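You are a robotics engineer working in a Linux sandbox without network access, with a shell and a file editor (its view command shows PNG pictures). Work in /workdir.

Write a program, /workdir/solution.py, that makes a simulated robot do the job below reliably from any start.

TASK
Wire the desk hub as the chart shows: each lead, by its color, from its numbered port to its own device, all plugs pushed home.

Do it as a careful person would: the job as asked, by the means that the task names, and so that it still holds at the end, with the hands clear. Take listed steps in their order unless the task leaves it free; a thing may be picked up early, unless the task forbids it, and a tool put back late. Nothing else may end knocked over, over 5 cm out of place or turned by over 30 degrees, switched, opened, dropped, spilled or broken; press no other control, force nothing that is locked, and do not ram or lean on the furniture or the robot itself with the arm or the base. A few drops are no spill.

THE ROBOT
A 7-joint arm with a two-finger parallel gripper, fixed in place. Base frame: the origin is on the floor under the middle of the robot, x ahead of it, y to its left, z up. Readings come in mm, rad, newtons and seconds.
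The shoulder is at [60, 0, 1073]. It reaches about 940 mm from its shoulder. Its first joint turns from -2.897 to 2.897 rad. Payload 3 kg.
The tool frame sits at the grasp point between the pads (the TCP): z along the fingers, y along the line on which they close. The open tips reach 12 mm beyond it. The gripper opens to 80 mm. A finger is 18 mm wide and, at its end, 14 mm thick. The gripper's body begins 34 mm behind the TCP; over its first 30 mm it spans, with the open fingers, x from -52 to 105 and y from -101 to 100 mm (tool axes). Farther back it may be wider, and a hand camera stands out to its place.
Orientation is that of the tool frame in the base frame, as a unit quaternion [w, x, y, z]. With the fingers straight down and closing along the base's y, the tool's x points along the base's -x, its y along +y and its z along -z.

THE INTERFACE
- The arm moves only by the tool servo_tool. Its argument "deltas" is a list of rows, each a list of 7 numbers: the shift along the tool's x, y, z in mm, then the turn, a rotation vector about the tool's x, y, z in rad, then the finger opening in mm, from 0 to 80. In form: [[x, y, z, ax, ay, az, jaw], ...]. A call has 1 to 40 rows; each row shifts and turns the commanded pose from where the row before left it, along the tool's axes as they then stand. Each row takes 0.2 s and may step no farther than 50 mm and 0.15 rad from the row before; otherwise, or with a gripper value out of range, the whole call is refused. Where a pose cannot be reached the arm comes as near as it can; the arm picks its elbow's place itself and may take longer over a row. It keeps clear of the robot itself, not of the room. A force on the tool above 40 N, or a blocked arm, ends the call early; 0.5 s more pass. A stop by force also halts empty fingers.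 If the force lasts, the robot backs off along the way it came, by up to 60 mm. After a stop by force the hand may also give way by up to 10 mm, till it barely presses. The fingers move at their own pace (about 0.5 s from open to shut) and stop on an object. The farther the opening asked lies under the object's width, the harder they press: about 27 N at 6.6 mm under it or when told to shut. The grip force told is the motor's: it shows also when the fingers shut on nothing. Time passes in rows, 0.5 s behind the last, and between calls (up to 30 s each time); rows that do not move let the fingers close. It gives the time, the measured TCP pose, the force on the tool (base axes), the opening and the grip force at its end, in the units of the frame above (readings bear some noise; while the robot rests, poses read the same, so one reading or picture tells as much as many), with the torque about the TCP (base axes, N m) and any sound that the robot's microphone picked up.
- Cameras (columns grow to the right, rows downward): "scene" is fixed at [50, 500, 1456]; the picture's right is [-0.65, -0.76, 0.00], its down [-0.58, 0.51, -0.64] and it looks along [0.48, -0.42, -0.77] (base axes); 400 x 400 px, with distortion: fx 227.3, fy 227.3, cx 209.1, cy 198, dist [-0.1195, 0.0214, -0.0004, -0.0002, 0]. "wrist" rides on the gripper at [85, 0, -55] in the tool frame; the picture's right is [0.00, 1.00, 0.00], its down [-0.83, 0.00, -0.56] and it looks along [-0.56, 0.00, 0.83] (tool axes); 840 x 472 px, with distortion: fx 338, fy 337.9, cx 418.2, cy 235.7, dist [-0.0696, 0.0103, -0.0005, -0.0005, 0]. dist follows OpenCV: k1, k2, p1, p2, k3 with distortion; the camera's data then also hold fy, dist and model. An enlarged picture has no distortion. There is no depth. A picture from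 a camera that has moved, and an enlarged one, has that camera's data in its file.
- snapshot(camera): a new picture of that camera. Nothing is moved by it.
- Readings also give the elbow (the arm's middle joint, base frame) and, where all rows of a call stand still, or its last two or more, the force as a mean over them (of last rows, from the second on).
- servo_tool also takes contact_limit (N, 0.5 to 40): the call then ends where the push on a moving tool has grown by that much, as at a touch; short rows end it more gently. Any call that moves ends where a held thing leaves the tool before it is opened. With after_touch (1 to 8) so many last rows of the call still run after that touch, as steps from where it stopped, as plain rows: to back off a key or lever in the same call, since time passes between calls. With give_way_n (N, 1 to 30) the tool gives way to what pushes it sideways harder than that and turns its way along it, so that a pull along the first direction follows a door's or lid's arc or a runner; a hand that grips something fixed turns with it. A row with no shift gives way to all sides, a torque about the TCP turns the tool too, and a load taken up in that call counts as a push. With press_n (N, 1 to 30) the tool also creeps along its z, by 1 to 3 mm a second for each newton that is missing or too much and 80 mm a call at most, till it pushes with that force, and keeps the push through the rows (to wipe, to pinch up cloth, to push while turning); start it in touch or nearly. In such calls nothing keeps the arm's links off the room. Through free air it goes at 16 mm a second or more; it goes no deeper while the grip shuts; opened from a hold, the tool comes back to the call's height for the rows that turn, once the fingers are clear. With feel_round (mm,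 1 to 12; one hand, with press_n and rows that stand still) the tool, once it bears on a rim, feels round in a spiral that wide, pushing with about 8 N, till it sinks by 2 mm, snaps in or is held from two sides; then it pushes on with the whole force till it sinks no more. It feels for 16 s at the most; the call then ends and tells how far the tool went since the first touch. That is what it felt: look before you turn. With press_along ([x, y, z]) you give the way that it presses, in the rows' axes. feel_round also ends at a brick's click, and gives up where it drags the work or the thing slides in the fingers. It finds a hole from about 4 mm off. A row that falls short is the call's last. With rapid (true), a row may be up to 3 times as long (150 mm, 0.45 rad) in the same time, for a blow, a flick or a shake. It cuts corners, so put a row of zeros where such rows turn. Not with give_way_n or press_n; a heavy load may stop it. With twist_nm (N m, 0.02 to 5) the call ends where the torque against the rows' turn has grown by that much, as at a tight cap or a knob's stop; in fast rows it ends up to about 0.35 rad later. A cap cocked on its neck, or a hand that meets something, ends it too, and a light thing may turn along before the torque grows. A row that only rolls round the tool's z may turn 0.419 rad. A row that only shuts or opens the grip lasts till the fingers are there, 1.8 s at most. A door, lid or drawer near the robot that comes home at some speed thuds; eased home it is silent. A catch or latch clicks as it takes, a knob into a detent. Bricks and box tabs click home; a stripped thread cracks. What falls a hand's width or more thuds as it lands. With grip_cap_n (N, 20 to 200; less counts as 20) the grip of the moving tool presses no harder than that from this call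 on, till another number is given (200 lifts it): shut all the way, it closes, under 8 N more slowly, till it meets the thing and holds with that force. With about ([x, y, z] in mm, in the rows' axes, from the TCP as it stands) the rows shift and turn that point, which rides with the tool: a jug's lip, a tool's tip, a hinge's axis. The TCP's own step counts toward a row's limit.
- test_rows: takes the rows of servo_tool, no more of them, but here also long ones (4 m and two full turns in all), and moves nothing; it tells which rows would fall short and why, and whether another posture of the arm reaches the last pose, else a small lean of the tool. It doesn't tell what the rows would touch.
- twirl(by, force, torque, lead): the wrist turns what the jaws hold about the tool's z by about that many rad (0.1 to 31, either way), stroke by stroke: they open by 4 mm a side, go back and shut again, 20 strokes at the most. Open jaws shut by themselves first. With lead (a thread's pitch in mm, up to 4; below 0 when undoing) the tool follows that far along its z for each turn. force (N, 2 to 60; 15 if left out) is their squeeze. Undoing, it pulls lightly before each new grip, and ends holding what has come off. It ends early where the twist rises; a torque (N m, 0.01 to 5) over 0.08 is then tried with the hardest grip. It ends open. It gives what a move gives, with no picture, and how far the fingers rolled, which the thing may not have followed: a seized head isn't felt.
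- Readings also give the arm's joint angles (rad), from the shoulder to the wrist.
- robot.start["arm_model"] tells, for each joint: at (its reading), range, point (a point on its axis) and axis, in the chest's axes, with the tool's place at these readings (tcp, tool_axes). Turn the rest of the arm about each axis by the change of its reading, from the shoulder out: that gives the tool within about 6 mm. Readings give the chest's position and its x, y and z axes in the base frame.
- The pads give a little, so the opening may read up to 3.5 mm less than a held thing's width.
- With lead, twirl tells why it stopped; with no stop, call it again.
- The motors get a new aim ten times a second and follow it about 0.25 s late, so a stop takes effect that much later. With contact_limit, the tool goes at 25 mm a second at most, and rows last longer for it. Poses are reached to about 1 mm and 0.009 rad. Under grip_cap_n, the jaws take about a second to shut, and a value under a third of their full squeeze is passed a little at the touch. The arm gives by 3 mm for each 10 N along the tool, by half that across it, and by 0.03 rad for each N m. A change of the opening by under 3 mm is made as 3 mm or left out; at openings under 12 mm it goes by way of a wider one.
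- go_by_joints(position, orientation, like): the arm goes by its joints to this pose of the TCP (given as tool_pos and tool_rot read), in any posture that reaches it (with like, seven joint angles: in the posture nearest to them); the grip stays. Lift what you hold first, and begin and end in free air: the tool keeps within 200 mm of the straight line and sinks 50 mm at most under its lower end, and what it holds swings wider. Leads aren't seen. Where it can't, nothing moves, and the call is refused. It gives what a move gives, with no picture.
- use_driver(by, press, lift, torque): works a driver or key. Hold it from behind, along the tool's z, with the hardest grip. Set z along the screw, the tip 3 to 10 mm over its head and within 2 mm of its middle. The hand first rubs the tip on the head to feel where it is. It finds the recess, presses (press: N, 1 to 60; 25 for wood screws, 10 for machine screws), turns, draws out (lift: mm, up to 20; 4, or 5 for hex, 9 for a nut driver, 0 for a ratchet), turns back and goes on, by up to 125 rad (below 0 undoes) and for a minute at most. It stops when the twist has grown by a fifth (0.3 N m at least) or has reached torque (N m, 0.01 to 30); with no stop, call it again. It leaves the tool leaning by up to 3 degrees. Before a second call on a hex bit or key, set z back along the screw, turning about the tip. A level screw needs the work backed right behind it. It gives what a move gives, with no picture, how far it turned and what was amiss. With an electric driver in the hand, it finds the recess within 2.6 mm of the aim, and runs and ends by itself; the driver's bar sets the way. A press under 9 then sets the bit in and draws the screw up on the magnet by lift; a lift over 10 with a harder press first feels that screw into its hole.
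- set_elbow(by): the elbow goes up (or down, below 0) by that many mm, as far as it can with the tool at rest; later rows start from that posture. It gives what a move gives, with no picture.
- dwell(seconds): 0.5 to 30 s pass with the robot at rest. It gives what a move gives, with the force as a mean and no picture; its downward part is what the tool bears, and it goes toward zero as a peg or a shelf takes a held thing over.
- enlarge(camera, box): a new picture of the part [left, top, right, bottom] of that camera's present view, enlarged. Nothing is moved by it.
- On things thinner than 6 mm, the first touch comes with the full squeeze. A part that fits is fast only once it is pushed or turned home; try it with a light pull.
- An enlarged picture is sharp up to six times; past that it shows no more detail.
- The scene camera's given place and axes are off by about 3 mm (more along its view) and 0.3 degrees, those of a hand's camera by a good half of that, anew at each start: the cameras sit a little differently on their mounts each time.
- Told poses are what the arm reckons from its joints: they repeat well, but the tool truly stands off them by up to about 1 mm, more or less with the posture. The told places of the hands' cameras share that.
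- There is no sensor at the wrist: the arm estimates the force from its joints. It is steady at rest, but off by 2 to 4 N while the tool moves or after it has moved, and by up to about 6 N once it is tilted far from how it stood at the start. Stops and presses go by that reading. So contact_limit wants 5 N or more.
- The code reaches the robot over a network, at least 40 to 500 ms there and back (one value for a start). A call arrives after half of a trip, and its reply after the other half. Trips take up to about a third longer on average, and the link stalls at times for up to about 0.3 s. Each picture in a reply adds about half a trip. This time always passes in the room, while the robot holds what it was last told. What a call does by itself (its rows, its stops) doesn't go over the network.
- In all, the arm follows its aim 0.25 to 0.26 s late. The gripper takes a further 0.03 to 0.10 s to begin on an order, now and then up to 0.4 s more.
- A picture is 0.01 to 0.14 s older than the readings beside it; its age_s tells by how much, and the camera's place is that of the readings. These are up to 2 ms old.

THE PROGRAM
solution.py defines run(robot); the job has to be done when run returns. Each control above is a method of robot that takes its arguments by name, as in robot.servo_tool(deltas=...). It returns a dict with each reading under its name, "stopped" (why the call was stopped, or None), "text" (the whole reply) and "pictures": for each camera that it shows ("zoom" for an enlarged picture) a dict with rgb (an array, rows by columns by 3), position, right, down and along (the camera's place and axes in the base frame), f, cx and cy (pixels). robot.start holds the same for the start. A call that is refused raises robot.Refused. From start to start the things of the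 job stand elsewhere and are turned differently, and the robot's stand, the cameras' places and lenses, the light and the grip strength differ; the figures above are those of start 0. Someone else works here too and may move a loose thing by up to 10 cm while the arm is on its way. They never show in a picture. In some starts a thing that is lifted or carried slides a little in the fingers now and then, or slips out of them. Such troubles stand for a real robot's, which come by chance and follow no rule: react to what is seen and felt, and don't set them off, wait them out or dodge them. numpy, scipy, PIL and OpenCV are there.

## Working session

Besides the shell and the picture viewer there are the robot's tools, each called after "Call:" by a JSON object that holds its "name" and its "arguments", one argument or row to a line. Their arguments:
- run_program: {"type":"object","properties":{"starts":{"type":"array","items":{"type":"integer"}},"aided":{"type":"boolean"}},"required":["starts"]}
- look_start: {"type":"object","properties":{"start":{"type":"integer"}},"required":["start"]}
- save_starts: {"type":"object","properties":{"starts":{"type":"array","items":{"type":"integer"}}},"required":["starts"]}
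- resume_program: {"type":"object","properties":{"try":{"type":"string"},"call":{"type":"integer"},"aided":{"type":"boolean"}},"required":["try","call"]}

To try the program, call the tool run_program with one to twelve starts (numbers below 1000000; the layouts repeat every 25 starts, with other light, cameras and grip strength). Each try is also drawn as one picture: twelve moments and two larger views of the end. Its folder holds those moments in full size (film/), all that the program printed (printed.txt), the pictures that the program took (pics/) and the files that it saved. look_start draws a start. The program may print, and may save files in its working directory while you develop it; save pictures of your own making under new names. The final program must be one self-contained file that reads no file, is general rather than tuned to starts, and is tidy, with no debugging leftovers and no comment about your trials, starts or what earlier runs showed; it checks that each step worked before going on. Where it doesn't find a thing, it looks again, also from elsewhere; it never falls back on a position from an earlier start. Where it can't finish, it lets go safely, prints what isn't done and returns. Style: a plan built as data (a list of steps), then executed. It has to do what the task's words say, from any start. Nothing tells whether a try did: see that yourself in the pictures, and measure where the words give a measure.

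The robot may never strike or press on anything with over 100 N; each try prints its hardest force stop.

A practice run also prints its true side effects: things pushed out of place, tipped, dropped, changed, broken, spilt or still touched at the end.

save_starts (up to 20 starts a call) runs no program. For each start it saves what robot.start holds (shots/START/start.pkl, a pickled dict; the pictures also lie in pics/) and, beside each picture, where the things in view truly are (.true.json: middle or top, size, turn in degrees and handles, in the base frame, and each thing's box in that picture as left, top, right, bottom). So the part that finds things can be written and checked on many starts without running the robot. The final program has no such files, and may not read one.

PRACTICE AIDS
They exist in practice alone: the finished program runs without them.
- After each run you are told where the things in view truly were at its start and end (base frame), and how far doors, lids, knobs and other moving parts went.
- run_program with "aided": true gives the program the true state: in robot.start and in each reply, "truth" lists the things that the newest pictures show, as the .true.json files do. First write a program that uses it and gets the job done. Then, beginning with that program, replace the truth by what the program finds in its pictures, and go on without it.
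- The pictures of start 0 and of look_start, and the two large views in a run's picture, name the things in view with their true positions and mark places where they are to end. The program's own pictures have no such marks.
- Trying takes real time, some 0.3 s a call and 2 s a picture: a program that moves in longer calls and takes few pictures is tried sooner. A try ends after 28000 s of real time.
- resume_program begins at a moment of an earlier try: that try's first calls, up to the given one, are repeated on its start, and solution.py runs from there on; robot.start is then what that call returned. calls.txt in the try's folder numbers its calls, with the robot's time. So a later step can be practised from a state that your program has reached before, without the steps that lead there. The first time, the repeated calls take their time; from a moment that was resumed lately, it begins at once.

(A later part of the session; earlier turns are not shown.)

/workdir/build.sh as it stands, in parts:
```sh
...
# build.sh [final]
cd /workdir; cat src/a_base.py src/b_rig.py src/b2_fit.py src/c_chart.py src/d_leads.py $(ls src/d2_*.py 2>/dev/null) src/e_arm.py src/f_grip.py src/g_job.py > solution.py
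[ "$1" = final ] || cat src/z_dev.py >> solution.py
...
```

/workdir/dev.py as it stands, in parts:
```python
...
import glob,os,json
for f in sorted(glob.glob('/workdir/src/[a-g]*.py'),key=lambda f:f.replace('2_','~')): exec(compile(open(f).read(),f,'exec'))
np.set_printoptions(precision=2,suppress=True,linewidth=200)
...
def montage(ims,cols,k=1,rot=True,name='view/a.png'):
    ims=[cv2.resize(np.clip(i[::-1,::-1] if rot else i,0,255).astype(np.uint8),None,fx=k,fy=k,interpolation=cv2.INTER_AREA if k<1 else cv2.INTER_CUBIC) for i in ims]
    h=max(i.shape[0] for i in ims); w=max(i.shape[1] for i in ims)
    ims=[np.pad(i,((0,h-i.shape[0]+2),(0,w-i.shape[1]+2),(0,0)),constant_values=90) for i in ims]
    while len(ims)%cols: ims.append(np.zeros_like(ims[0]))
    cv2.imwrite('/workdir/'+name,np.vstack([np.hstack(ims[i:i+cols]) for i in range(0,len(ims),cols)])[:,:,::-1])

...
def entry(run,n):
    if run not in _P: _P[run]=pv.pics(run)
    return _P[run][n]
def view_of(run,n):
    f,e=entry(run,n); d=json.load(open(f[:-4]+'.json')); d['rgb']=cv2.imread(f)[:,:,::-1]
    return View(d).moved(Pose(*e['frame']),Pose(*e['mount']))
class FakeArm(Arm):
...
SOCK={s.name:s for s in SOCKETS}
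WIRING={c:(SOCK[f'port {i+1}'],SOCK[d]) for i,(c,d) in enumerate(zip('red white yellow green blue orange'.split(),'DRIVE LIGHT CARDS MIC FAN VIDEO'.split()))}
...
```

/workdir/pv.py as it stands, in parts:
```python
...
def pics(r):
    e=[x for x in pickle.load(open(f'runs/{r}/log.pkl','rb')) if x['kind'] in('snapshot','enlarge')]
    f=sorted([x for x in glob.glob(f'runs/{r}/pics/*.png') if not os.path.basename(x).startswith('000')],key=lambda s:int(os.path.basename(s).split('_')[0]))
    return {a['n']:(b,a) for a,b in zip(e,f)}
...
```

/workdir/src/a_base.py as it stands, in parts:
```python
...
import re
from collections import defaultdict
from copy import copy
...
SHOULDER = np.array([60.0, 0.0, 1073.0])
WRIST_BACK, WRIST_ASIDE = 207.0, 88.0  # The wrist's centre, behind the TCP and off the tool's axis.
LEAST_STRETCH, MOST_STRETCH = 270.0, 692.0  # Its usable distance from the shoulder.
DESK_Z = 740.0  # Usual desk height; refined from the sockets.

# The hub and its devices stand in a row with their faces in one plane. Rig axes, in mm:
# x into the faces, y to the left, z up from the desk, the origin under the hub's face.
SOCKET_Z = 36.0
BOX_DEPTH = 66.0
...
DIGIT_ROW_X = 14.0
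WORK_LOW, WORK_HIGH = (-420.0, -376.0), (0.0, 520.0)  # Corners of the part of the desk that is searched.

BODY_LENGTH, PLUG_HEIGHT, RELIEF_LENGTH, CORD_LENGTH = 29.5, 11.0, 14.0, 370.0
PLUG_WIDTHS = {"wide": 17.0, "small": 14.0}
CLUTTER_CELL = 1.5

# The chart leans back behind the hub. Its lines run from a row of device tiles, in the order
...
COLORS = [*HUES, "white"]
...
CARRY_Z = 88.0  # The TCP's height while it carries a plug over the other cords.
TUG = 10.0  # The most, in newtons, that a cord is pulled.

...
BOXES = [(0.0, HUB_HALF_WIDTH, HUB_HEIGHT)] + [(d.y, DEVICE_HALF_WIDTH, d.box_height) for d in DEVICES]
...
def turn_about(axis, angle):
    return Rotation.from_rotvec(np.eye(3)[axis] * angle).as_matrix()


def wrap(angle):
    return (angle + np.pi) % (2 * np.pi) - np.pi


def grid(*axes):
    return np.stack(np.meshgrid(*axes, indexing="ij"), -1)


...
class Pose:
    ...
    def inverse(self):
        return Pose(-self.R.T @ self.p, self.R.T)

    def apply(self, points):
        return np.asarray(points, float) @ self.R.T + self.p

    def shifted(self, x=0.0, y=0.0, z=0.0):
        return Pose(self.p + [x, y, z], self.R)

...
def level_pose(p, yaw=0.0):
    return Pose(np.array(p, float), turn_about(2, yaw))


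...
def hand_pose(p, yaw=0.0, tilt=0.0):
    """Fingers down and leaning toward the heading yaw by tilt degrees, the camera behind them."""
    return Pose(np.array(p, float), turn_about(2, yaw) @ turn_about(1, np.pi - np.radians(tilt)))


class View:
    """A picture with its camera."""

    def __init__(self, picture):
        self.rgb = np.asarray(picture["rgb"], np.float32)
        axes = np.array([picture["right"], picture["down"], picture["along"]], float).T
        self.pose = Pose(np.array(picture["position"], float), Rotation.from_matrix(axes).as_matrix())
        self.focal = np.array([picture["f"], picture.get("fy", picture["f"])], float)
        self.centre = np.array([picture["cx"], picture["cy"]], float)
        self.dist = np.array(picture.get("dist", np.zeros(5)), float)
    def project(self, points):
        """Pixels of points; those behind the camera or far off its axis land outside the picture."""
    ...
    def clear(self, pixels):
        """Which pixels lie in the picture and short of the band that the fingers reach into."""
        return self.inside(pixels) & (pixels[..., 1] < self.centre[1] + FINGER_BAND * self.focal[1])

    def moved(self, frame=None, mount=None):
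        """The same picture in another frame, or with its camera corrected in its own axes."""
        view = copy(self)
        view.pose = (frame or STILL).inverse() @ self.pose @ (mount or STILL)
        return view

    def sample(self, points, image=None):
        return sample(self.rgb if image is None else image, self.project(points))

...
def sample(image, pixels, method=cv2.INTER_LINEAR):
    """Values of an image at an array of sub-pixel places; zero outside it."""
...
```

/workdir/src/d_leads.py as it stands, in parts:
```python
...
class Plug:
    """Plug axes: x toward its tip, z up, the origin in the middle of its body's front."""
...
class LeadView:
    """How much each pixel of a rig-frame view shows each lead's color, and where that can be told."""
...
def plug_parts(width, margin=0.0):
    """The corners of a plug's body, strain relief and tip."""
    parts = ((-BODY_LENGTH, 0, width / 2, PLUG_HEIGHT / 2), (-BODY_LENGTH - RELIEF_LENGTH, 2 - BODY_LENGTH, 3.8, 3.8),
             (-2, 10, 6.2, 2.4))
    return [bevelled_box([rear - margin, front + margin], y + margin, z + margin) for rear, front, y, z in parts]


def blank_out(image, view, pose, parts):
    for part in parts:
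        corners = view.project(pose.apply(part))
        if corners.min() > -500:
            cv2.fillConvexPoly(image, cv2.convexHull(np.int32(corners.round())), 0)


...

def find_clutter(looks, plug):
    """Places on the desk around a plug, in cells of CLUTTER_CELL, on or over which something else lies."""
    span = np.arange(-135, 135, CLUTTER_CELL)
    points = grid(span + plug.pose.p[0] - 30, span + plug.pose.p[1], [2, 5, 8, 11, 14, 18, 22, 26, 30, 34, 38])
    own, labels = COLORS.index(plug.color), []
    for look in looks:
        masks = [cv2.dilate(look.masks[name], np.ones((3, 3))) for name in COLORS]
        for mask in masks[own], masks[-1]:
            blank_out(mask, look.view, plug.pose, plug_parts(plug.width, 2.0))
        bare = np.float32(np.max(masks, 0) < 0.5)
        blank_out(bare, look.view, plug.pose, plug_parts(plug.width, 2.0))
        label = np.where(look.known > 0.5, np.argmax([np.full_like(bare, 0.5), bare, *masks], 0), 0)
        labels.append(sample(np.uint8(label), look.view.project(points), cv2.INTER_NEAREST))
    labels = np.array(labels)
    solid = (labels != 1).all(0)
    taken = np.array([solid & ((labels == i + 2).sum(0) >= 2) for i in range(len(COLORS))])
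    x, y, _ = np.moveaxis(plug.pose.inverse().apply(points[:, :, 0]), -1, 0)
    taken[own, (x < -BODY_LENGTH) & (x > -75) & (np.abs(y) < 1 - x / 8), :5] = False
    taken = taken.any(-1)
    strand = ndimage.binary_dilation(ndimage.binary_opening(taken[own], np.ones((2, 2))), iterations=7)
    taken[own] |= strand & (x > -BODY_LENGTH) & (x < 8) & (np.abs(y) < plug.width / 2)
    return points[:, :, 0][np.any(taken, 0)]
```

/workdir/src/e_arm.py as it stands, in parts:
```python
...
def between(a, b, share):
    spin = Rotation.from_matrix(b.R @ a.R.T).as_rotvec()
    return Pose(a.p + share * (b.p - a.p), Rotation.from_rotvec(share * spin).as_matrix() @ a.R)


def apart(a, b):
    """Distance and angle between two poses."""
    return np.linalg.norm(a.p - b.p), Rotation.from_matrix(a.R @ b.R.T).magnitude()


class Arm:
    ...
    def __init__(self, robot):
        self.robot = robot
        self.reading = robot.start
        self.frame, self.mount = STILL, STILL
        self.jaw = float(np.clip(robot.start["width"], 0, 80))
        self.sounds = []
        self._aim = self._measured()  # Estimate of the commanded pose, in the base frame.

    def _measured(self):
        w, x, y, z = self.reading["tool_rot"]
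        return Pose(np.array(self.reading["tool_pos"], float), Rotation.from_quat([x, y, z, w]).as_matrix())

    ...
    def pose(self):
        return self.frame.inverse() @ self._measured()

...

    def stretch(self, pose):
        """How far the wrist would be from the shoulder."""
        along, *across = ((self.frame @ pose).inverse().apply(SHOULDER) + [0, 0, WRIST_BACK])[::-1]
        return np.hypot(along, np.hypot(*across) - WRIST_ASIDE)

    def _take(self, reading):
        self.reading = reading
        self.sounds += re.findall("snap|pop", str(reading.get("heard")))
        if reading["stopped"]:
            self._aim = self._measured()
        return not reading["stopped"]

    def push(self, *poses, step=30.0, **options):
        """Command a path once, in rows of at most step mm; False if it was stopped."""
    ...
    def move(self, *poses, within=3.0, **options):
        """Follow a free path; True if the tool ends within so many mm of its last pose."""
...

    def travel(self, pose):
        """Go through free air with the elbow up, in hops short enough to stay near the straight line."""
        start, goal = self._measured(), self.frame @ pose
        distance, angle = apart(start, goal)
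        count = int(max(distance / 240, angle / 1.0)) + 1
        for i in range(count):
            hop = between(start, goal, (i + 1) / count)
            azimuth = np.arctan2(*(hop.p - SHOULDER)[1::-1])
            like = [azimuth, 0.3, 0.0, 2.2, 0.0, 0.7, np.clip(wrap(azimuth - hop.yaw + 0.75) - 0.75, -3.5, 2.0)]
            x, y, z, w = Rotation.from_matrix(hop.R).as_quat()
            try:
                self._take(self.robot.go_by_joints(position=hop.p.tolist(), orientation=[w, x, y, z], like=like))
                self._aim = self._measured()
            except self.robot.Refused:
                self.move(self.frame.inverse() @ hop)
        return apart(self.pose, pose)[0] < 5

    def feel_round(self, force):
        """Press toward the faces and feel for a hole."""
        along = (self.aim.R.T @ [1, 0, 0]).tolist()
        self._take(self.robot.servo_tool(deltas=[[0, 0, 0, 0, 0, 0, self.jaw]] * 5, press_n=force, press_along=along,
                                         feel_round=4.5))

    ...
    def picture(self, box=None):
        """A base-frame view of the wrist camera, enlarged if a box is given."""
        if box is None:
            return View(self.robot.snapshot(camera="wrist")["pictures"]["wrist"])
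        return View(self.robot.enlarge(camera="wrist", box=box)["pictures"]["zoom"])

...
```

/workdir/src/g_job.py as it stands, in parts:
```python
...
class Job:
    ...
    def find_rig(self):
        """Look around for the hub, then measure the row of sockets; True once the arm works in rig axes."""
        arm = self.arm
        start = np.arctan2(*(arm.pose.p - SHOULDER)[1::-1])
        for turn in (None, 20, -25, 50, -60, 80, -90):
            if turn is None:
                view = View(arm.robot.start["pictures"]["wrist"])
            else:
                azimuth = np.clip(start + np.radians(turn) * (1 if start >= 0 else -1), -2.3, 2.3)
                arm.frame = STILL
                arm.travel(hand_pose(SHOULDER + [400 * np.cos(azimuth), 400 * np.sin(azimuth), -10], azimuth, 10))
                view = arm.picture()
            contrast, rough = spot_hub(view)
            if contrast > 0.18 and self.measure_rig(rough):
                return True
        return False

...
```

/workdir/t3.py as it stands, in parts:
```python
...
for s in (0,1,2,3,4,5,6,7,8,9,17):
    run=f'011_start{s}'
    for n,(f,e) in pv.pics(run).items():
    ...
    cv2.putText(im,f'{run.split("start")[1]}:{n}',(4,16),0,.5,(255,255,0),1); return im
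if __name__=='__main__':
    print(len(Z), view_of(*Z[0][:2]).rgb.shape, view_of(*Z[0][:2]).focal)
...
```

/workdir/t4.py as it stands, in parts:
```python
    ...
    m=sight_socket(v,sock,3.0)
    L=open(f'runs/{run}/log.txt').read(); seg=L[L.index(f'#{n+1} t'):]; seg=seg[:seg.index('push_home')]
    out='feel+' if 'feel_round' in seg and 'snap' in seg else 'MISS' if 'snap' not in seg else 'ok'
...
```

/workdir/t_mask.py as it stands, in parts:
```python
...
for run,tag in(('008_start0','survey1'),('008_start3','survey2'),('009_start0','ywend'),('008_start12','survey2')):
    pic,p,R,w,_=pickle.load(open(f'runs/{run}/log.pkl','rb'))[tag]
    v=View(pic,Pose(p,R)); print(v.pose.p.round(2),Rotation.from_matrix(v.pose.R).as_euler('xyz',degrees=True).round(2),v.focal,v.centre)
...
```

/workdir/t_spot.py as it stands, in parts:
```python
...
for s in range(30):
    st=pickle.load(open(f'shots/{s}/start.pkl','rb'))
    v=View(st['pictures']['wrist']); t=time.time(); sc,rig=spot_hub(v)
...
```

```bash
cd /workdir
cat > t2.py <<'E'
from dev import *
ims=[]
for s in (0,1,3,6,9,17):
    run=f'011_start{s}'; P=pv.pics(run); ns=[n for n in sorted(P) if P[n][1]['kind']=='snapshot'][:20]
    L=open(f'runs/{run}/log.txt').read()
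    import re
    ns=[int(x) for x in re.findall(r'v(\d+)',re.search(r'note_plugs \[\[(.*?)\]',L)[1])]
    pts=grid(np.arange(20,-480,-2.),np.arange(520,-460,-2.),[0])[:,:,0]
    acc=np.zeros(pts.shape); w=np.zeros(pts.shape[:2])+1e-6
    for n in ns:
        v=view_of(run,n); px=v.project(pts); ww=v.clear(px)*np.exp(-((pts[...,1]-v.pose.p[1])/60)**2)
        acc+=v.sample(pts)*ww[...,None]*130/np.median(v.rgb); w+=ww
    im=np.clip(acc/w[...,None],0,255).astype(np.uint8)
    for x in (-300,-380): cv2.line(im,(0,(20-x)//2),(999,(20-x)//2),(255,0,255),1)
    cv2.line(im,((520+380)//2,0),((520+380)//2,999),(255,0,255),1); cv2.putText(im,str(s),(4,16),0,.6,(255,255,0),2)
    ims.append(im)
montage(ims,3,rot=False)
E
python3 t2.py; python3 - <<'E'
import json,glob
d=json.load(open(glob.glob('/workdir/shots/0/pics/*scene*.true.json')[0])); print(type(d), [t['name'] for t in (d if isinstance(d,list) else list(d.values())[0])])
E
```

```text
Traceback (most recent call last):
  File "<stdin>", line 2, in <module>
TypeError: 'float' object is not iterable
```

View /workdir/view/a.png

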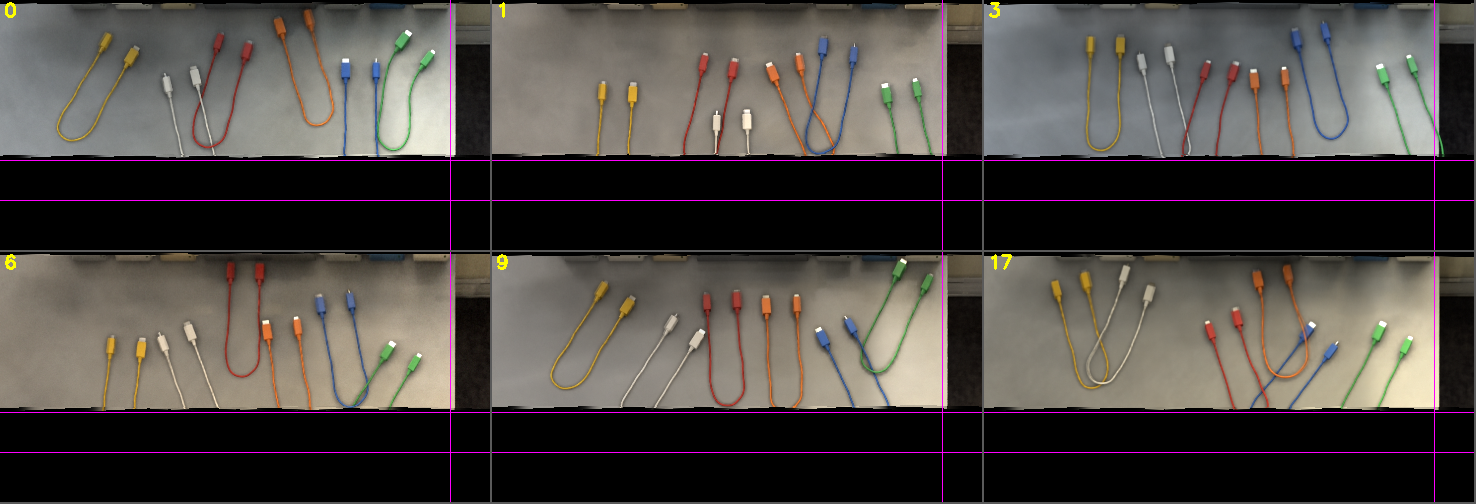

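```bash
cd /workdir && cat > t2.py <<'E'
from dev import *
ims=[]
for s in (0,1,3,6,9,7):
    run=f'011_start{s}'; P=pv.pics(run); e=P[max(P)][1]
    v=View(pickle.load(open(f'shots/{s}/start.pkl','rb'))['pictures']['scene']).moved(Pose(*e['frame']))
    pts=grid(np.arange(20,-560,-2.),np.arange(620,-460,-2.),[0])[:,:,0]
    im=np.clip(v.sample(pts)*1.3,0,255).astype(np.uint8)
    for x in (-380,-420): cv2.line(im,(0,(20-x)//2),(999,(20-x)//2),(255,0,255),1)
    cv2.putText(im,f'{s} {Pose(*e["frame"]).inverse().apply(SHOULDER)[:2].round()}',(4,16),0,.6,(255,255,0),2)
    ims.append(im)
montage(ims,3,rot=False)
E
python3 t2.py
```

```text
(no output)
```

View /workdir/view/a.png

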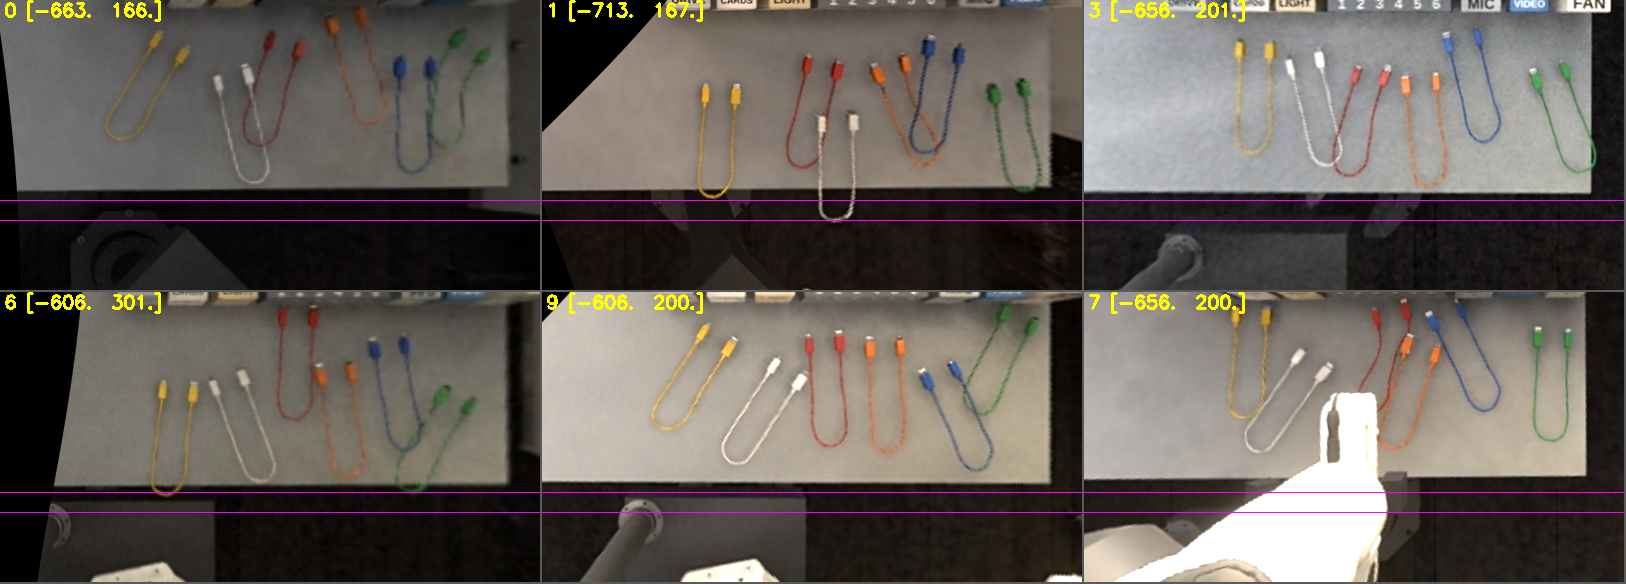

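```bash
cd /workdir && cat > t2.py <<'E'
from dev import *
import re
G=defaultdict(list)
for s in (0,1,2,3,4,5,6,7,8,9,17):
    run=f'011_start{s}'; L=open(f'runs/{run}/log.txt').read(); D=pickle.load(open(f'runs/{run}/log.pkl','rb'))
    ev=[(int(n),w) for n,l in re.findall(r'\n\s+#(\d+) t\d+ (.*)',L) for w in re.findall(r'\b(snap|pop|thud|click)',l)]
    out=[]
    for m in re.finditer(r'< #(\d+) check_seats  -> \{(.*)\}',L):
        n=int(m[1]); gaps=dict(re.findall(r'(\w+>\w+):(\S+)',m[2])); lat=sum((w=='snap')-(w=='pop') for k,w in ev if k<=n)
        for k,g in gaps.items():
            c,so=k.split('>'); nm=f"{c} {'wide' if 'port' in so else 'small'} plug"
            T=[Pose(*e['frame']).inverse().apply(t['centre']) for e in D if n-16<e['n']<=n for t in e.get('truth') or [] if t['name']==nm]
            if T and abs(T[-1][2]-36)<1.6 and T[-1][0]>-18.5: G[k].append(g)
            elif T: out.append(f'[{k} {g} true{T[-1].round()}]')
        out.append(f'#{n} lat{lat} vis{sum(g!="None" for g in gaps.values())}')
    print(s,*out, {w for _,w in ev}-{'snap','pop'} or '')
for k,v in G.items(): print(k,*[x.replace('.00','').replace('.50','.5') for x in v])
E
python3 t2.py
```

```text
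0 [red>DRIVE None true[ 36. 297.  11.]] #301 lat7 vis7 [green>MIC None true[ -70. -119.   14.]] #386 lat8 vis8 #516 lat9 vis9 
1 #361 lat12 vis12 
2 #189 lat4 vis4 #401 lat10 vis10 #460 lat10 vis10 #505 lat10 vis10 #550 lat10 vis10 
3 [red>DRIVE None true[-35. 344.   5.]] #321 lat9 vis9 #383 lat11 vis11 #430 lat12 vis12 
4 [orange>VIDEO 2.00 true[ -19. -254.   36.]] #431 lat10 vis10 [orange>VIDEO 2.00 true[ -19. -254.   36.]] #566 lat10 vis10 
5 [red>DRIVE None true[-21. 339.  27.]] #397 lat10 vis9 #605 lat10 vis9 #813 lat10 vis9 
6 #362 lat12 vis12 
7 
8 [orange>VIDEO None true[-126. -212.   10.]] #312 lat7 vis7 #380 lat8 vis8 #553 lat10 vis10 #716 lat10 vis10 
9 [white>port2 7.00 true[-22.  53.  33.]] #442 lat10 vis10 #615 lat9 vis9 #671 lat10 vis10 {'thud'}
17 [red>DRIVE None true[-19. 328.  29.]] #376 lat9 vis9 #430 lat10 vis10 [yellow>CARDS None true[-20. 257.  25.]] #475 lat10 vis10 [green>MIC 0.00 true[ -18. -163.   38.]] [blue>port5 None true[ -31. -141.    7.]] #503 lat9 vis9 #664 lat10 vis10 
yellow>CARDS 2.5 3 3 2 1.5 2 1.5 2 2.5 2.5 2 2 2 2 1.5
white>port2 2 2.5 2 2.5 2.5 2.5 2.5 2.5 2 2.5 2.5 2.5 2.5 4 4.5 4.5 2.5 2 2 2 2 2.5 2.5 2.5 2 2.5
yellow>port3 0.5 0.5 0 1 1.5 1.5 1.5 1.5 0.5 1 1 1 1 1 1 0.5 1 1 1 1.5 1.5 1 1 1 1 0.5
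white>LIGHT 2 2 2 2 2 2.5 2.5 2.5 1.5 2 2 2.5 2.5 2.5 2.5 2.5 1.5 2 2 2 2 2 3 3 2 2 2 2 2
red>port1 0.5 1 0.5 1 1 1 1 1 1 1 1 1 1.5 1.5 1 0.5 0.5 0.5 0.5 1 1 1 0.5 1 0.5
orange>port6 0 0.5 1.5 1.5 1 1 1 1 1 1.5 1 1 1.5 1.5 2.5 2 1.5 1.5 2 1.5 1.5 1.5 1.5 1.5 1.5
orange>VIDEO 1.5 1.5 -1 2.5 2.5 2 2 1.5 2 2 2 2 3 3 3 2 1.5 2 1.5 2 2 2 2 2
green>port4 0 2 0.5 0.5 0.5 0.5 0.5 1 0.5 0.5 0 0.5 2 1 0.5 0 0.5 0.5 1 1 1 2
green>MIC 0.5 1 1 1 1 1 0.5 1.5 2 1.5 0.5 0.5 0.5 0.5 1 1 1 0.5 1 1 0.5
red>DRIVE 0.5 2 1 2 2 2 0.5 1 0.5 -2 2.5 2 2.5 2.5 0.5 0.5 1 0.5 0.5 0.5
blue>port5 1 1 1 2 1.5 1.5 1 1.5 1.5 1.5 1.5 1.5
blue>FAN 1.5 2 1.5 0.5 2.5 1.5 1.5 1.5
```

```bash
cd /workdir && rm -rf src_011 && cp -r src src_011 && python3 - <<'E'
import re
p='/workdir/src/a_base.py'; s=open(p).read()
s=s.replace('from collections import defaultdict','from collections import Counter, defaultdict')
s=s.replace('''LEAST_STRETCH, MOST_STRETCH = 270.0, 692.0  # Its usable distance from the shoulder.
''','''LEAST_STRETCH, MOST_STRETCH = 270.0, 692.0  # Its usable distance from the shoulder.
MOST_AZIMUTH = 1.88  # Farther to the left stands the robot's camera mast.
# Azimuth, radius, height and tilt of the hand on its way from behind that mast over its top.
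WAY_OVER_MAST = [(2.4, 450, 1120, 10), (2.85, 450, 1150, 15), (2.85, 350, 1760, 110), (1.7, 350, 1760, 110),
                 (1.3, 450, 1450, 60), (1.3, 400, 1063, 10)]
''')
s=s.replace('WORK_LOW, WORK_HIGH = (-420.0, -376.0), (0.0, 520.0)','WORK_LOW, WORK_HIGH = (-350.0, -381.0), (0.0, 520.0)')
s=s.replace('CLUTTER_CELL = 1.5\n','MAP_CELL, MAP_HEIGHTS = 1.5, np.array([2.0, 5, 8, 11, 14, 18, 22, 26, 30, 34, 38])\nCORD_STEP = 5.0\n')
s=s.replace('TUG = 10.0  # The most, in newtons, that a cord is pulled.','TUG = 9.0  # The most, in newtons, that a cord is pulled.\nCORD_OPENING = 16.0')
s=s.replace('''class View:
''','''def hand_round_base(azimuth, radius, height, tilt):
    return hand_pose([SHOULDER[0] + radius * np.cos(azimuth), radius * np.sin(azimuth), height], azimuth, tilt)


class View:
''')
s=s.replace('''def grid(*axes):''','''def heading(vectors):
    return np.arctan2(vectors[..., 1], vectors[..., 0])


def unit(yaws):
    return np.stack([np.cos(yaws), np.sin(yaws)], -1)


def grid(*axes):''')
open(p,'w').write(s)
p='/workdir/src/d_leads.py'; s=open(p).read()
s=s[:s.index('def find_clutter')].rstrip()+'\n'
open(p,'w').write(s)
E
cat > src/d3_map.py <<'E'


# ---------------------------------------------------------------- mapping the cords


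class DeskMap:
    """What lies on or over the desk round a lead that is to be taken; its plug, if known, is left out."""

    def __init__(self, looks, color, plug, low=WORK_LOW, high=WORK_HIGH):
        self.plug, self.low = plug, np.array(low)
        points = grid(*(np.arange(a, b, MAP_CELL) for a, b in zip(low, high)), MAP_HEIGHTS)
        own = COLORS.index(color)
        votes = np.zeros((len(COLORS) + 2, *points.shape[:-1]), np.uint8)  # Unseen, bare, then each color.
        for look in looks:
            masks = [cv2.dilate(look.masks[name], np.ones((3, 3))) for name in COLORS]
            layers = [np.full_like(masks[0], 0.5), np.float32(np.max(masks, 0) < 0.5), *masks]
            for layer in (layers[1], masks[own], masks[-1]) if plug else ():
                blank_out(layer, look.view, plug.pose, plug_parts(plug.width, 2.0))
            labels = np.uint8(np.where(look.known > 0.5, np.argmax(layers, 0), 0))
            labels = sample(labels, look.view.project(points), cv2.INTER_NEAREST)
            votes += labels == np.arange(len(votes)).reshape(-1, 1, 1, 1)
        taken = (votes[2:] >= 2) & (5 * votes[1] <= votes[1:].sum(0))
        self.places = points[:, :, 0, :2]
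        self.own, self.foreign = taken[own], np.delete(taken, own, 0).any(0)
        in_sight = sum(look.view.sample(points[:, :, 0], look.known) > 0.5 for look in looks) >= 2
        things = ndimage.binary_opening(self.foreign.any(-1), np.ones((2, 2)))
        self._room = np.float32(ndimage.distance_transform_edt(np.pad(in_sight & ~things, 1))[1:-1, 1:-1] * MAP_CELL)

    def _at(self, image, places):
        return sample(np.float32(image), ((places - self.low) / MAP_CELL)[..., ::-1])

    def _tops(self, taken):
        return np.c_[self.places[taken.any(-1)], (taken[taken.any(-1)] * MAP_HEIGHTS).max(-1)]

    def room(self, places):
        """How far these places are from the other leads and from what can't be seen."""
        return self._at(self._room, places)

    def round_plug(self):
        """The tops of all that is near the plug, but for the cord right behind it."""
        x, y = np.moveaxis((self.places - self.plug.pose.p[:2]) @ turn_about(2, self.plug.pose.yaw)[:2, :2], -1, 0)
        own = self.own.copy()
        own[(x < -BODY_LENGTH) & (x > -75) & (np.abs(y) < 1 - x / 8), :5] = False
        return self._tops((own | self.foreign) & (np.hypot(x, y) < 100)[..., None])

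    def round_cord(self, stretch):
        """The tops of all that is near a stretch of the lead's cord, but for that stretch."""
        near = np.abs(self.places - stretch.mean(0)).max(-1) < 60
        own = self.own & near[..., None]
        own[near, :5] &= np.linalg.norm(self.places[near][:, None] - stretch, axis=-1).min(1)[:, None] > 8
        return self._tops(own | self.foreign & near[..., None])

    def lies_flat(self, places):
        return self._at(cv2.blur(np.float32(self.own[..., :2].any(-1)), (3, 3)), places) > 0.6

    def trace(self, plug_pose):
        """The course of the lead's cord, a place each CORD_STEP, from one of its plugs on as far as it shows."""
        layers = ((self.own[..., :2], 1.0), (self.own, 0.75), (self.foreign, 0.4))
        shown = np.max([weight * cv2.GaussianBlur(np.float32(taken.any(-1)), (0, 0), 1.3) for taken, weight in layers], 0)
        turns = np.radians([-22, -12, -5, 0, 5, 12, 22])
        paths, yaws = plug_pose.apply([[[-BODY_LENGTH - RELIEF_LENGTH, 0, 0]]])[..., :2], np.array([plug_pose.yaw + np.pi])
        scores, best = np.zeros(1), (0.0, paths[0])
        for _ in range(round(CORD_LENGTH / CORD_STEP)):
            yaws = yaws[:, None] + turns
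            places = paths[:, -1, None] + CORD_STEP * unit(yaws)
            fresh = (np.linalg.norm(places[:, :, None] - paths[:, None, :-3], axis=-1) > 6).all(-1)
            scores = (scores[:, None] + fresh * self._at(shown, places) - 0.42 - 2 * turns ** 2).ravel()
            places, yaws, order = places.reshape(-1, 2), yaws.ravel(), np.argsort(-scores)
            firsts = np.unique(np.c_[places / 2, yaws / 0.15].round()[order], axis=0, return_index=True)[1]
            keep = order[np.sort(firsts)[:250]]
            paths = np.concatenate([paths[keep // len(turns)], places[keep, None]], 1)
            scores, yaws = scores[keep], yaws[keep]
            best = max(best, (scores[0], paths[0]), key=lambda entry: entry[0])
        return best[1]
E
sed -i 's/$(ls src\/d2_\*.py 2>\/dev\/null)/src\/d2_hand.py src\/d3_map.py/' build.sh
sed -i "s/key=lambda f:f.replace('2_','~')/key=lambda f:f.replace('2_','~').replace('3_','~~')/" dev.py
python3 - <<'E'
p='/workdir/src/e_arm.py'; s=open(p).read()
old=s[s.index('    def stretch(self, pose):'):s.index('    def _take')]
new='''    def stretch(self, pose):
        """How far the wrist would be from the shoulder."""
        along, *across = ((self.frame @ pose).inverse().apply(SHOULDER) + [0, 0, WRIST_BACK])[::-1]
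        return np.hypot(along, np.hypot(*across) - WRIST_ASIDE)

    def reaches(self, pose, spare=0.0):
        """Whether the arm gets to a pose with its elbow up, clear of the mast and of its last joint's stops."""
        hand = self.frame @ pose
        azimuth = heading(hand.apply([0, 0, -WRIST_BACK]) - SHOULDER)
        return (LEAST_STRETCH < self.stretch(pose) < MOST_STRETCH - spare and azimuth < MOST_AZIMUTH
                and -2.6 < wrap(azimuth - hand.yaw) < 1.9)

'''
s=s.replace(old,new)
old=s[s.index('    def travel(self, pose):'):s.index('    def feel_round')]
new='''    def hop(self, hand):
        """Go by the joints to a base-frame pose, with the elbow up if that can be; False if there is no way."""
        azimuth = heading(hand.p - SHOULDER)
        like = [azimuth, 0.3, 0.0, 2.2, 0.0, 0.7, np.clip(wrap(azimuth - hand.yaw + 0.75) - 0.75, -3.5, 2.0)]
        x, y, z, w = Rotation.from_matrix(hand.R).as_quat()
        for posture in ({"like": like}, {}):
            try:
                self._take(self.robot.go_by_joints(position=hand.p.tolist(), orientation=[w, x, y, z], **posture))
            except self.robot.Refused:
                continue
            self._aim = self._measured()
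            return True
        return False

    def travel(self, pose):
        """Go through free air, in hops short enough to stay near the straight line; True if it got there."""
        start, goal = self._measured(), self.frame @ pose
        distance, angle = apart(start, goal)
        count = int(max(distance / 240, angle / 1.0)) + 1
        for i in range(count):
            hand = between(start, goal, (i + 1) / count)
            if not self.hop(hand):
                self.move(self.frame.inverse() @ hand)
        return apart(self.pose, pose)[0] < 5

    def leave_mast(self):
        """An arm that starts far to the left may have its forearm behind the mast, and must then go over it."""
        if heading(self._measured().p - SHOULDER) > 1.75 and not self.hop(hand_round_base(1.6, 430, 1070, 10)):
            for waypoint in WAY_OVER_MAST:
                self.hop(hand_round_base(*waypoint))

'''
s=s.replace(old,new)
s=s.replace('self.sounds = []','self.sounds = Counter()').replace('self.sounds += re.findall("snap|pop", str(reading.get("heard")))','self.sounds.update(re.findall("snap|pop", str(reading.get("heard"))))')
open(p,'w').write(s)
E
cat > src/f_grip.py <<'E'


# ---------------------------------------------------------------- choosing a grip


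@dataclass(frozen=True)
class Hold:
    """Where the TCP is in a plug's axes: so far behind its front, so far above its axis, tilted by degrees."""
    back: float
    above: float
    tilt: float
    yaw: float = 0.0

    @property
    def hand(self):
        return hand_pose([-self.back, 0, self.above], self.yaw, self.tilt)


def deepest(tilt):
    """The TCP's height with the fingertips just over the desk."""
    return 12 * np.cos(np.radians(tilt)) + 9 * abs(np.sin(np.radians(tilt))) + 0.9


def on_desk(pose):
    return level_pose([*pose.p[:2], PLUG_HEIGHT / 2], pose.yaw)


def hand_points(opening):
    """Points all over the hand and between its fingers, in tool axes."""
    parts = [grid([-20, 20], np.linspace(-101, 101, 21), [-34, -50, -66, -82]),
             grid([-52, -40, -27], [-17, 0, 17], [-45, -57, -70, -82]),
             grid([-44, 44], [-44, 0, 44], [-108, -135, -160]),
             grid([77, 95, 107], [-12, 12], [-48, -77])]
    for z, outer in ((12, 14), (2, 14), (-8, 15), (-16, 24), (-24, 34), (-32, 42)):
        parts.append(grid([-9, 0, 9], np.linspace(-1, 1, 9) * (opening / 2 + outer), [z]))
    return np.vstack([part.reshape(-1, 3) for part in parts])


def clearance(hand, opening, seated=()):
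    """The hand's least distance from the boxes and from the plugs that sit in these sockets."""
    x, y, z = hand.apply(hand_points(opening)).T
    gaps = [np.max([-x, np.abs(y - middle) - half, z - height], 0) for middle, half, height in BOXES]
    gaps += [np.max([-x - 45, np.abs(y - s.y) - s.plug_width / 2, z - SOCKET_Z - 6], 0) + 2 for s in seated]
    return np.min(gaps)


def has_access(arm, hand, opening, seated):
    """Whether the hand can come straight down to a pose."""
    return arm.reaches(hand) and all(clearance(hand.shifted(z=z), opening, seated) >= 4 for z in (0, 15, 30))


def crowding(hand, opening, clutter):
    """How much of the clutter the fingers would meet or come close to on their way down to a pose."""
    tips = level_pose(hand.apply([0, 0, 12]), hand.yaw)
    x, y, z = tips.inverse().apply(clutter).T
    lean = -z * (tips.R[:, 0] @ hand.R[:, 2])
    lengthwise = np.maximum(x - np.maximum(lean, 0), np.minimum(lean, 0) - x) - 9
    gaps = np.maximum(lengthwise, np.abs(y) - opening / 2 - np.interp(z, [20, 44], [14, 42]))
    return np.interp(gaps, [-1, 0, 5], [1, 0.3, 0]).sum() * MAP_CELL ** 2 / 10


def seat_pose(arm, socket, hold):
    """A plug's pose in a socket, or None where the hand can't put it there with this hold.

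    A round plug is rolled about its axis where that brings it within reach.
    """
    for roll in range(0, 31, 2) if socket.size[0] == socket.size[1] else [0]:
        seat = Pose(socket.centre, turn_about(0, np.sign(socket.y) * np.radians(roll)))
        if arm.stretch(seat.shifted(x=3) @ hold.hand) < MOST_STRETCH:
            fits = hold.tilt < 35 and clearance(level_pose(socket.centre) @ hold.hand, socket.plug_width) >= 3
            return seat if fits else None
    return None


def grip_options(arm, socket):
    """Each hold and opening with which a plug can be put into this socket, with what it costs on a bare desk."""
    for back, tilt in product((15, 17, 20, 23, 26, 28, 30), (4, 9, 14, 20, 25, 29)):
        hold = Hold(back, deepest(tilt) - PLUG_HEIGHT / 2, tilt)
        for yaw, gap in product((0, -12, 12), (6, 10, 14)) if seat_pose(arm, socket, hold) else ():
            cost = abs(back - 20) / 5 + abs(tilt - 20) / 10 + abs(yaw) / 6 + (14 - gap) / 8
            yield cost, replace(hold, yaw=np.radians(yaw)), socket.plug_width + gap + 0.3 * abs(yaw)


def choose_grip(arm, plug, socket, clutter, seated, tolerance):
    """The best hold on a loose plug and its opening; None if all are too crowded or the hand can't get at it."""
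    grips = []
    for cost, hold, opening in grip_options(arm, socket):
        hand = on_desk(plug.pose) @ hold.hand
        crowd = crowding(hand, opening, clutter)
        if crowd <= tolerance:
            grips.append((cost + 2 * crowd, hold, opening, hand))
    grips.sort(key=lambda grip: grip[0])
    return next(((hold, opening) for _, hold, opening, hand in grips if has_access(arm, hand, opening, seated)), None)


def is_covered(plug, hold, clutter):
    """Whether a cord lies over the plug in front of the fingers."""
    x, y, _ = plug.pose.inverse().apply(clutter).T
    return ((x > -hold.back) & (x < 10) & (np.abs(y) < plug.width / 2)).sum() > 3


def place_costs(desk, middles):
    """How ill a plug with its middle at these places, whichever way it points, could be taken."""
    x, y = np.moveaxis(middles, -1, 0)
    astray = np.max([x + 120, -250 - x, -320 - y, y - 400], 0)
    return np.maximum(48 - desk.room(middles), 0) ** 2 / 60 + np.maximum(astray, 0) / 3


def crossings(desk, starts, ends, margin):
    """For what length straight ways come within a margin of the other leads."""
    ways = starts + (ends - starts) * np.linspace(0, 1, 40)[:, None, None]
    seen = (ways > WORK_LOW).all(-1)
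    return ((desk.room(ways) < margin) & seen).mean(0) * np.linalg.norm(ends - starts, axis=-1)


def hand_on_cord(place, yaw, tilt):
    return hand_pose([*place - 12 * np.sin(np.radians(tilt)) * unit(yaw), deepest(tilt)], yaw, tilt)


def pull_options(desk, cord, index, middle, fellow):
    """Where a cord, held at one of its places, may be drawn: the cost, the end of the way and the plug's turn.

    The plug, with its middle at the given place, trails like a rod. The other end lies at fellow.
    """
    shifts = grid(*[np.arange(-232.5, 233, 15)] * 2).reshape(-1, 2)
    distances, ends, rod = np.linalg.norm(shifts, axis=1), cord[index] + shifts, middle - cord[index]
    length = np.linalg.norm(rod)
    skew = wrap(heading(rod) - heading(-shifts))
    turns = 2 * np.arctan(np.tan(skew / 2) * np.exp(-distances / length)) - skew
    middles = ends + length * unit(heading(rod) + turns)
    costs = (place_costs(desk, middles) + distances / 60 + np.abs(skew)
             + crossings(desk, cord[index], ends, 16) / 10 + crossings(desk, middle, middles, 6) / 15)
    possible = (np.abs(skew) < 1.8) & (distances > 35) & (ends[:, 0] < -60)
    if fellow is not None:
        slack = CORD_LENGTH - index * CORD_STEP - np.linalg.norm(ends - fellow, axis=1)
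        costs += np.maximum(60 - slack, 0) / 10
        possible &= (slack > 25) | (np.linalg.norm(ends - fellow, axis=1) < np.linalg.norm(cord[index] - fellow))
    return [(costs[i], ends[i], turns[i]) for i in np.argsort(costs) if possible[i]][:25]


def choose_pull(arm, desk, cord, middle, fellow, seated, tried):
    """The hand's poses where it takes a cord and where it lets go, for the pull that frees its plug best; or None."""
    best = (np.inf, None)
    for index in range(3, min(len(cord) - 2, 45), 2):
        place, along = cord[index], heading(cord[index - 2] - cord[index + 2])
        clutter = desk.round_cord(cord[max(index - 7, 0):index + 8])
        hands = [(tilt, hand_on_cord(place, yaw, tilt)) for tilt in (0, 12, -12) for yaw in (along, along + np.pi)]
        hands = [(tilt, hand) for tilt, hand in hands if has_access(arm, hand, CORD_OPENING, seated)]
        if not hands or not desk.lies_flat(place):
            continue
        base = index / 8 + 3 * crowding(hands[0][1], CORD_OPENING + 6, clutter)
        base += sum(4 * np.exp(-np.sum((old - place) ** 2) / 300) for old in tried)
        for cost, end, turn in pull_options(desk, cord, index, middle, fellow) if base < min(best[0], 15) else ():
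            if base + cost > best[0]:
                break
            pulls = [(hand, hand_on_cord(end, hand.yaw + turn, tilt)) for tilt in (0, 14, -14, -25) for _, hand in hands]
            pulls = [(a, b) for a, b in pulls if max(abs(a.yaw), abs(a.yaw + turn)) < 2.2]
            pull = next((pull for pull in pulls if has_access(arm, pull[1], CORD_OPENING, seated)), None)
            if pull:
                best = (base + cost, pull)
    choose_pull.cost = best[0]
    return best[1]
E
cat > t6.py <<'E'
from dev import *
import re
def case(s,n):
    run=f'011_start{s}'; L=open(f'runs/{run}/log.txt').read()
    i=L.index(f'> #{n} connect'); m=re.match(r'> #\d+ connect \[ (\w+)>(\w+)\]',L[i:]); color=m[1]; sock=SOCK[m[2].replace('port','port ')]
    seg=L[i:]; seg=seg[:seg.index(' locate ')]
    ns=[int(x) for x in re.findall(r'v(\d+)',re.findall(r'note_plugs \[\[(.*?)\]',seg)[-1])]
    seated={}
    for c,so,ok in re.findall(r'> #\d+ connect \[ (\w+)>(\w+)\].*?< #\d+ connect  -> (\w+)',L[:i],re.S):
        if ok=='True': seated[so]=c
    seated.pop(m[2],None); filled=[SOCK[k.replace('port','port ')] for k in seated]
    looks=[LeadView(view_of(run,k),filled) for k in ns]; arm=FakeArm(Pose(*entry(run,ns[0])[1]['frame']))
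    D=[e for e in pickle.load(open(f'runs/{run}/log.pkl','rb')) if e['kind']=='locate' and e['n']==ns[-1]]
    plug=D and Plug(color,Pose(*D[0]['plug'][:2]),D[0]['plug'][2],0) or None
    other=[w for w in WIRING[color] if w!=sock][0]
    return arm,looks,color,sock,plug,filled,(level_pose(other.centre) if other in filled else None)
def draw(desk,cord,plug,grip,pull,label,k=1.0):
    im=np.zeros(desk.own.shape[:2]+(3,),np.uint8)+np.uint8(np.clip(desk._room,0,48)*1.2)[...,None]
    im[desk.foreign.any(-1)]=(150,150,150); im[desk.foreign[...,4:].any(-1)]=(255,255,255); im[desk.own.any(-1)]=(160,80,0); im[desk.own[...,:2].any(-1)]=(255,160,0)
    im=cv2.resize(im,None,fx=MAP_CELL*k,fy=MAP_CELL*k,interpolation=cv2.INTER_NEAREST)
    f=lambda q:np.int32(((np.asarray(q)[...,:2]-desk.low)*k)[...,::-1])
    poly=lambda pts,c,cl=True:cv2.polylines(im,[f(pts)],cl,c,1)
    if cord is not None: poly(cord,(255,0,0),False)
    if plug: w=plug.width/2; poly(plug.pose.apply([[0,w,0],[0,-w,0],[-29.5,-w,0],[-29.5,w,0]]),(255,0,255))
    hands=[(on_desk(plug.pose)@grip[0].hand,grip[1],(0,255,0))] if grip else []
    if pull: hands+=[(pull[0],16,(0,255,255)),(pull[1],16,(0,128,255))]
    for pose,o,c in hands:
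        for sg in(-1,1): poly(pose.apply([[a,sg*b,12] for a,b in((-9,o/2),(9,o/2),(9,o/2+14),(-9,o/2+14))]),c)
    im=np.ascontiguousarray(im[::-1,::-1]); cv2.putText(im,label,(4,im.shape[0]-6),0,.45,(255,255,0),1); return im
if __name__=='__main__':
    ims=[]
    for a in sys.argv[1:]:
        s,n=a.split(':'); arm,looks,color,sock,plug,filled,fellow=case(s,n); t=time.time()
        c=plug.pose.p[:2]; desk=DeskMap(looks,color,plug,np.maximum(c-[350,190],WORK_LOW),np.minimum(c+[350,190],WORK_HIGH)); t1=time.time()
        grip=choose_grip(arm,plug,sock,desk.round_plug(),filled,1.0); t2=time.time()
        cord=desk.trace(plug.pose); t3=time.time()
        pull=choose_pull(arm,desk,cord,plug.pose.apply([-15,0,0])[:2],fellow and fellow.apply([-43.5,0,0])[:2],filled,[])
        print(a,color,sock.name,grip,len(cord),round(choose_pull.cost,1),np.diff([t,t1,t2,t3,time.time()]).round(1))
        ims.append(draw(desk,cord,plug,grip,pull,f'{a} {color} {sock.name}'))
    montage(ims,4,rot=False)
E
python3 sm.py 011 -b 0 2 4 5 7 8 9 17 | grep -E "^==|^[0-9]+ " | awk '/^==/{s=$2; delete seen; next} !seen[$2]++ {print s":"$0}' | cut -c1-110
```

```text
0:34 red>DRIVE (-55,80,6@-18 m.003) c1 b24t25y0a0 w13.2 LOST#48 lay_down x
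0:129 orange>port6 (-26,-33,6@25 m.010) c2 b20t20y-12a0 w16.3 feel OK
0:154 white>port2 survey (-75,200,5@-47 m.045) c5 b20t20y12a16 w16.1 OK
0:255 yellow>CARDS (-57,312,6@53 m.004) c52 b24t29y-24a26 w13.6 POP#269 feel feel OK
0:352 blue>port5 (-109,-171,5@-1 m.003) c17 b24t20y0a40 w16.7 POP#369 lay_down x
0:624 green>MIC (-99,-161,7@-42 m.018) ERR[-16.5,-1.2,2.2,-88.6] c0 b20t20y0a0 w10.6 turn_over x
2:161 orange>port6 (-11,-43,6@19 m.006) c69 b52t8y0a0 DRAG w2.1 lay_down tug#175 POP#179 x
2:214 green>port4 (-113,-197,6@100 m.024) c5 b20t14y0a26 w16.2 feel OK
2:330 yellow>port3 (-12,310,6@-3 m.005) c31 b52t29y-24a0 DRAG w2.1 lay_down x
2:374 yellow>CARDS (-24,355,6@62 m.006) NOGRIP x
2:401 blue>port5 survey (-66,-157,6@96 m.008) NOGRIP x
4:211 green>MIC survey survey NOTFOUND x
4:404 yellow>CARDS (-13,348,5@59 m.007) NOGRIP x
5:108 red>port1 (-50,12,5@-58 m.006) c57 b44t29y12a0 DRAG blocked z19.7 x
5:262 yellow>port3 (-62,312,6@23 m.008) c17 b20t20y0a26 blocked z19.1 x
5:335 green>port4 (-148,-249,6@21 m.004) c0 b20t20y0a0 w16.1 tug#349 OK
5:397 red>DRIVE survey survey NOTFOUND x
7:84 red>DRIVE (-23,32,6@12 m.004) c11 b31t25y12a-28 tug#97 w13.0 feel tug#112 tug#115 lay_down x
7:267 blue>FAN (-10,-132,5@25 m.004) c4 b28t29y-12a0 w13.1 feel OK
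7:450 green>MIC (-64,-371,5@-67 m.002) c74 b44t20y24a0 DRAG blocked z21. x
8:264 yellow>CARDS (-26,356,6@63 m.004) NOGRIP x
8:283 green>port4 (-17,-277,6@-27 m.004) c75 b52t14y12a0 DRAG w2.7 lay_down POP#303 x
8:380 orange>VIDEO survey (-210,-207,7@-137 m.010) c12 b20t20y0a40 w0.0 x
9:160 red>port1 (-59,12,6@-61 m.003) c26 b31t14y24a0 blocked z26.3 x
9:236 yellow>CARDS (-30,317,6@41 m.004) c3 b28t25y-12a0 w13.1 feel feel feel STOP#278 lay_down x
9:332 green>port4 (-8,-300,6@-26 m.003) NOGRIP x
9:401 blue>port5 (-141,-133,5@31 m.004) c0 b20t20y0a0 w16.2 OK reseat
9:442 white>port2 survey survey (-402,446,9@91 m.060) ERR[-404.2,-368.3,-19.1,-92.8] c33 b31t25y0a0 blocked z1
17:109 blue>port5 (-122,-125,5@13 m.019) c20 b20t20y0a40 w16.2 feel feel feel lay_down x
17:217 orange>port6 (-12,-24,6@27 m.008) NOGRIP x
17:340 yellow>port3 (-29,322,6@14 m.004) c16 b28t20y0a0 w16.2 POP#354 OK
17:376 yellow>CARDS (-58,364,6@69 m.004) c46 b52t29y-24a0 DRAG w2.2 lay_down x
17:430 red>DRIVE survey (-51,287,6@41 m.003) c21 b28t25y-12a0 POP#454 w13.3 OK
```

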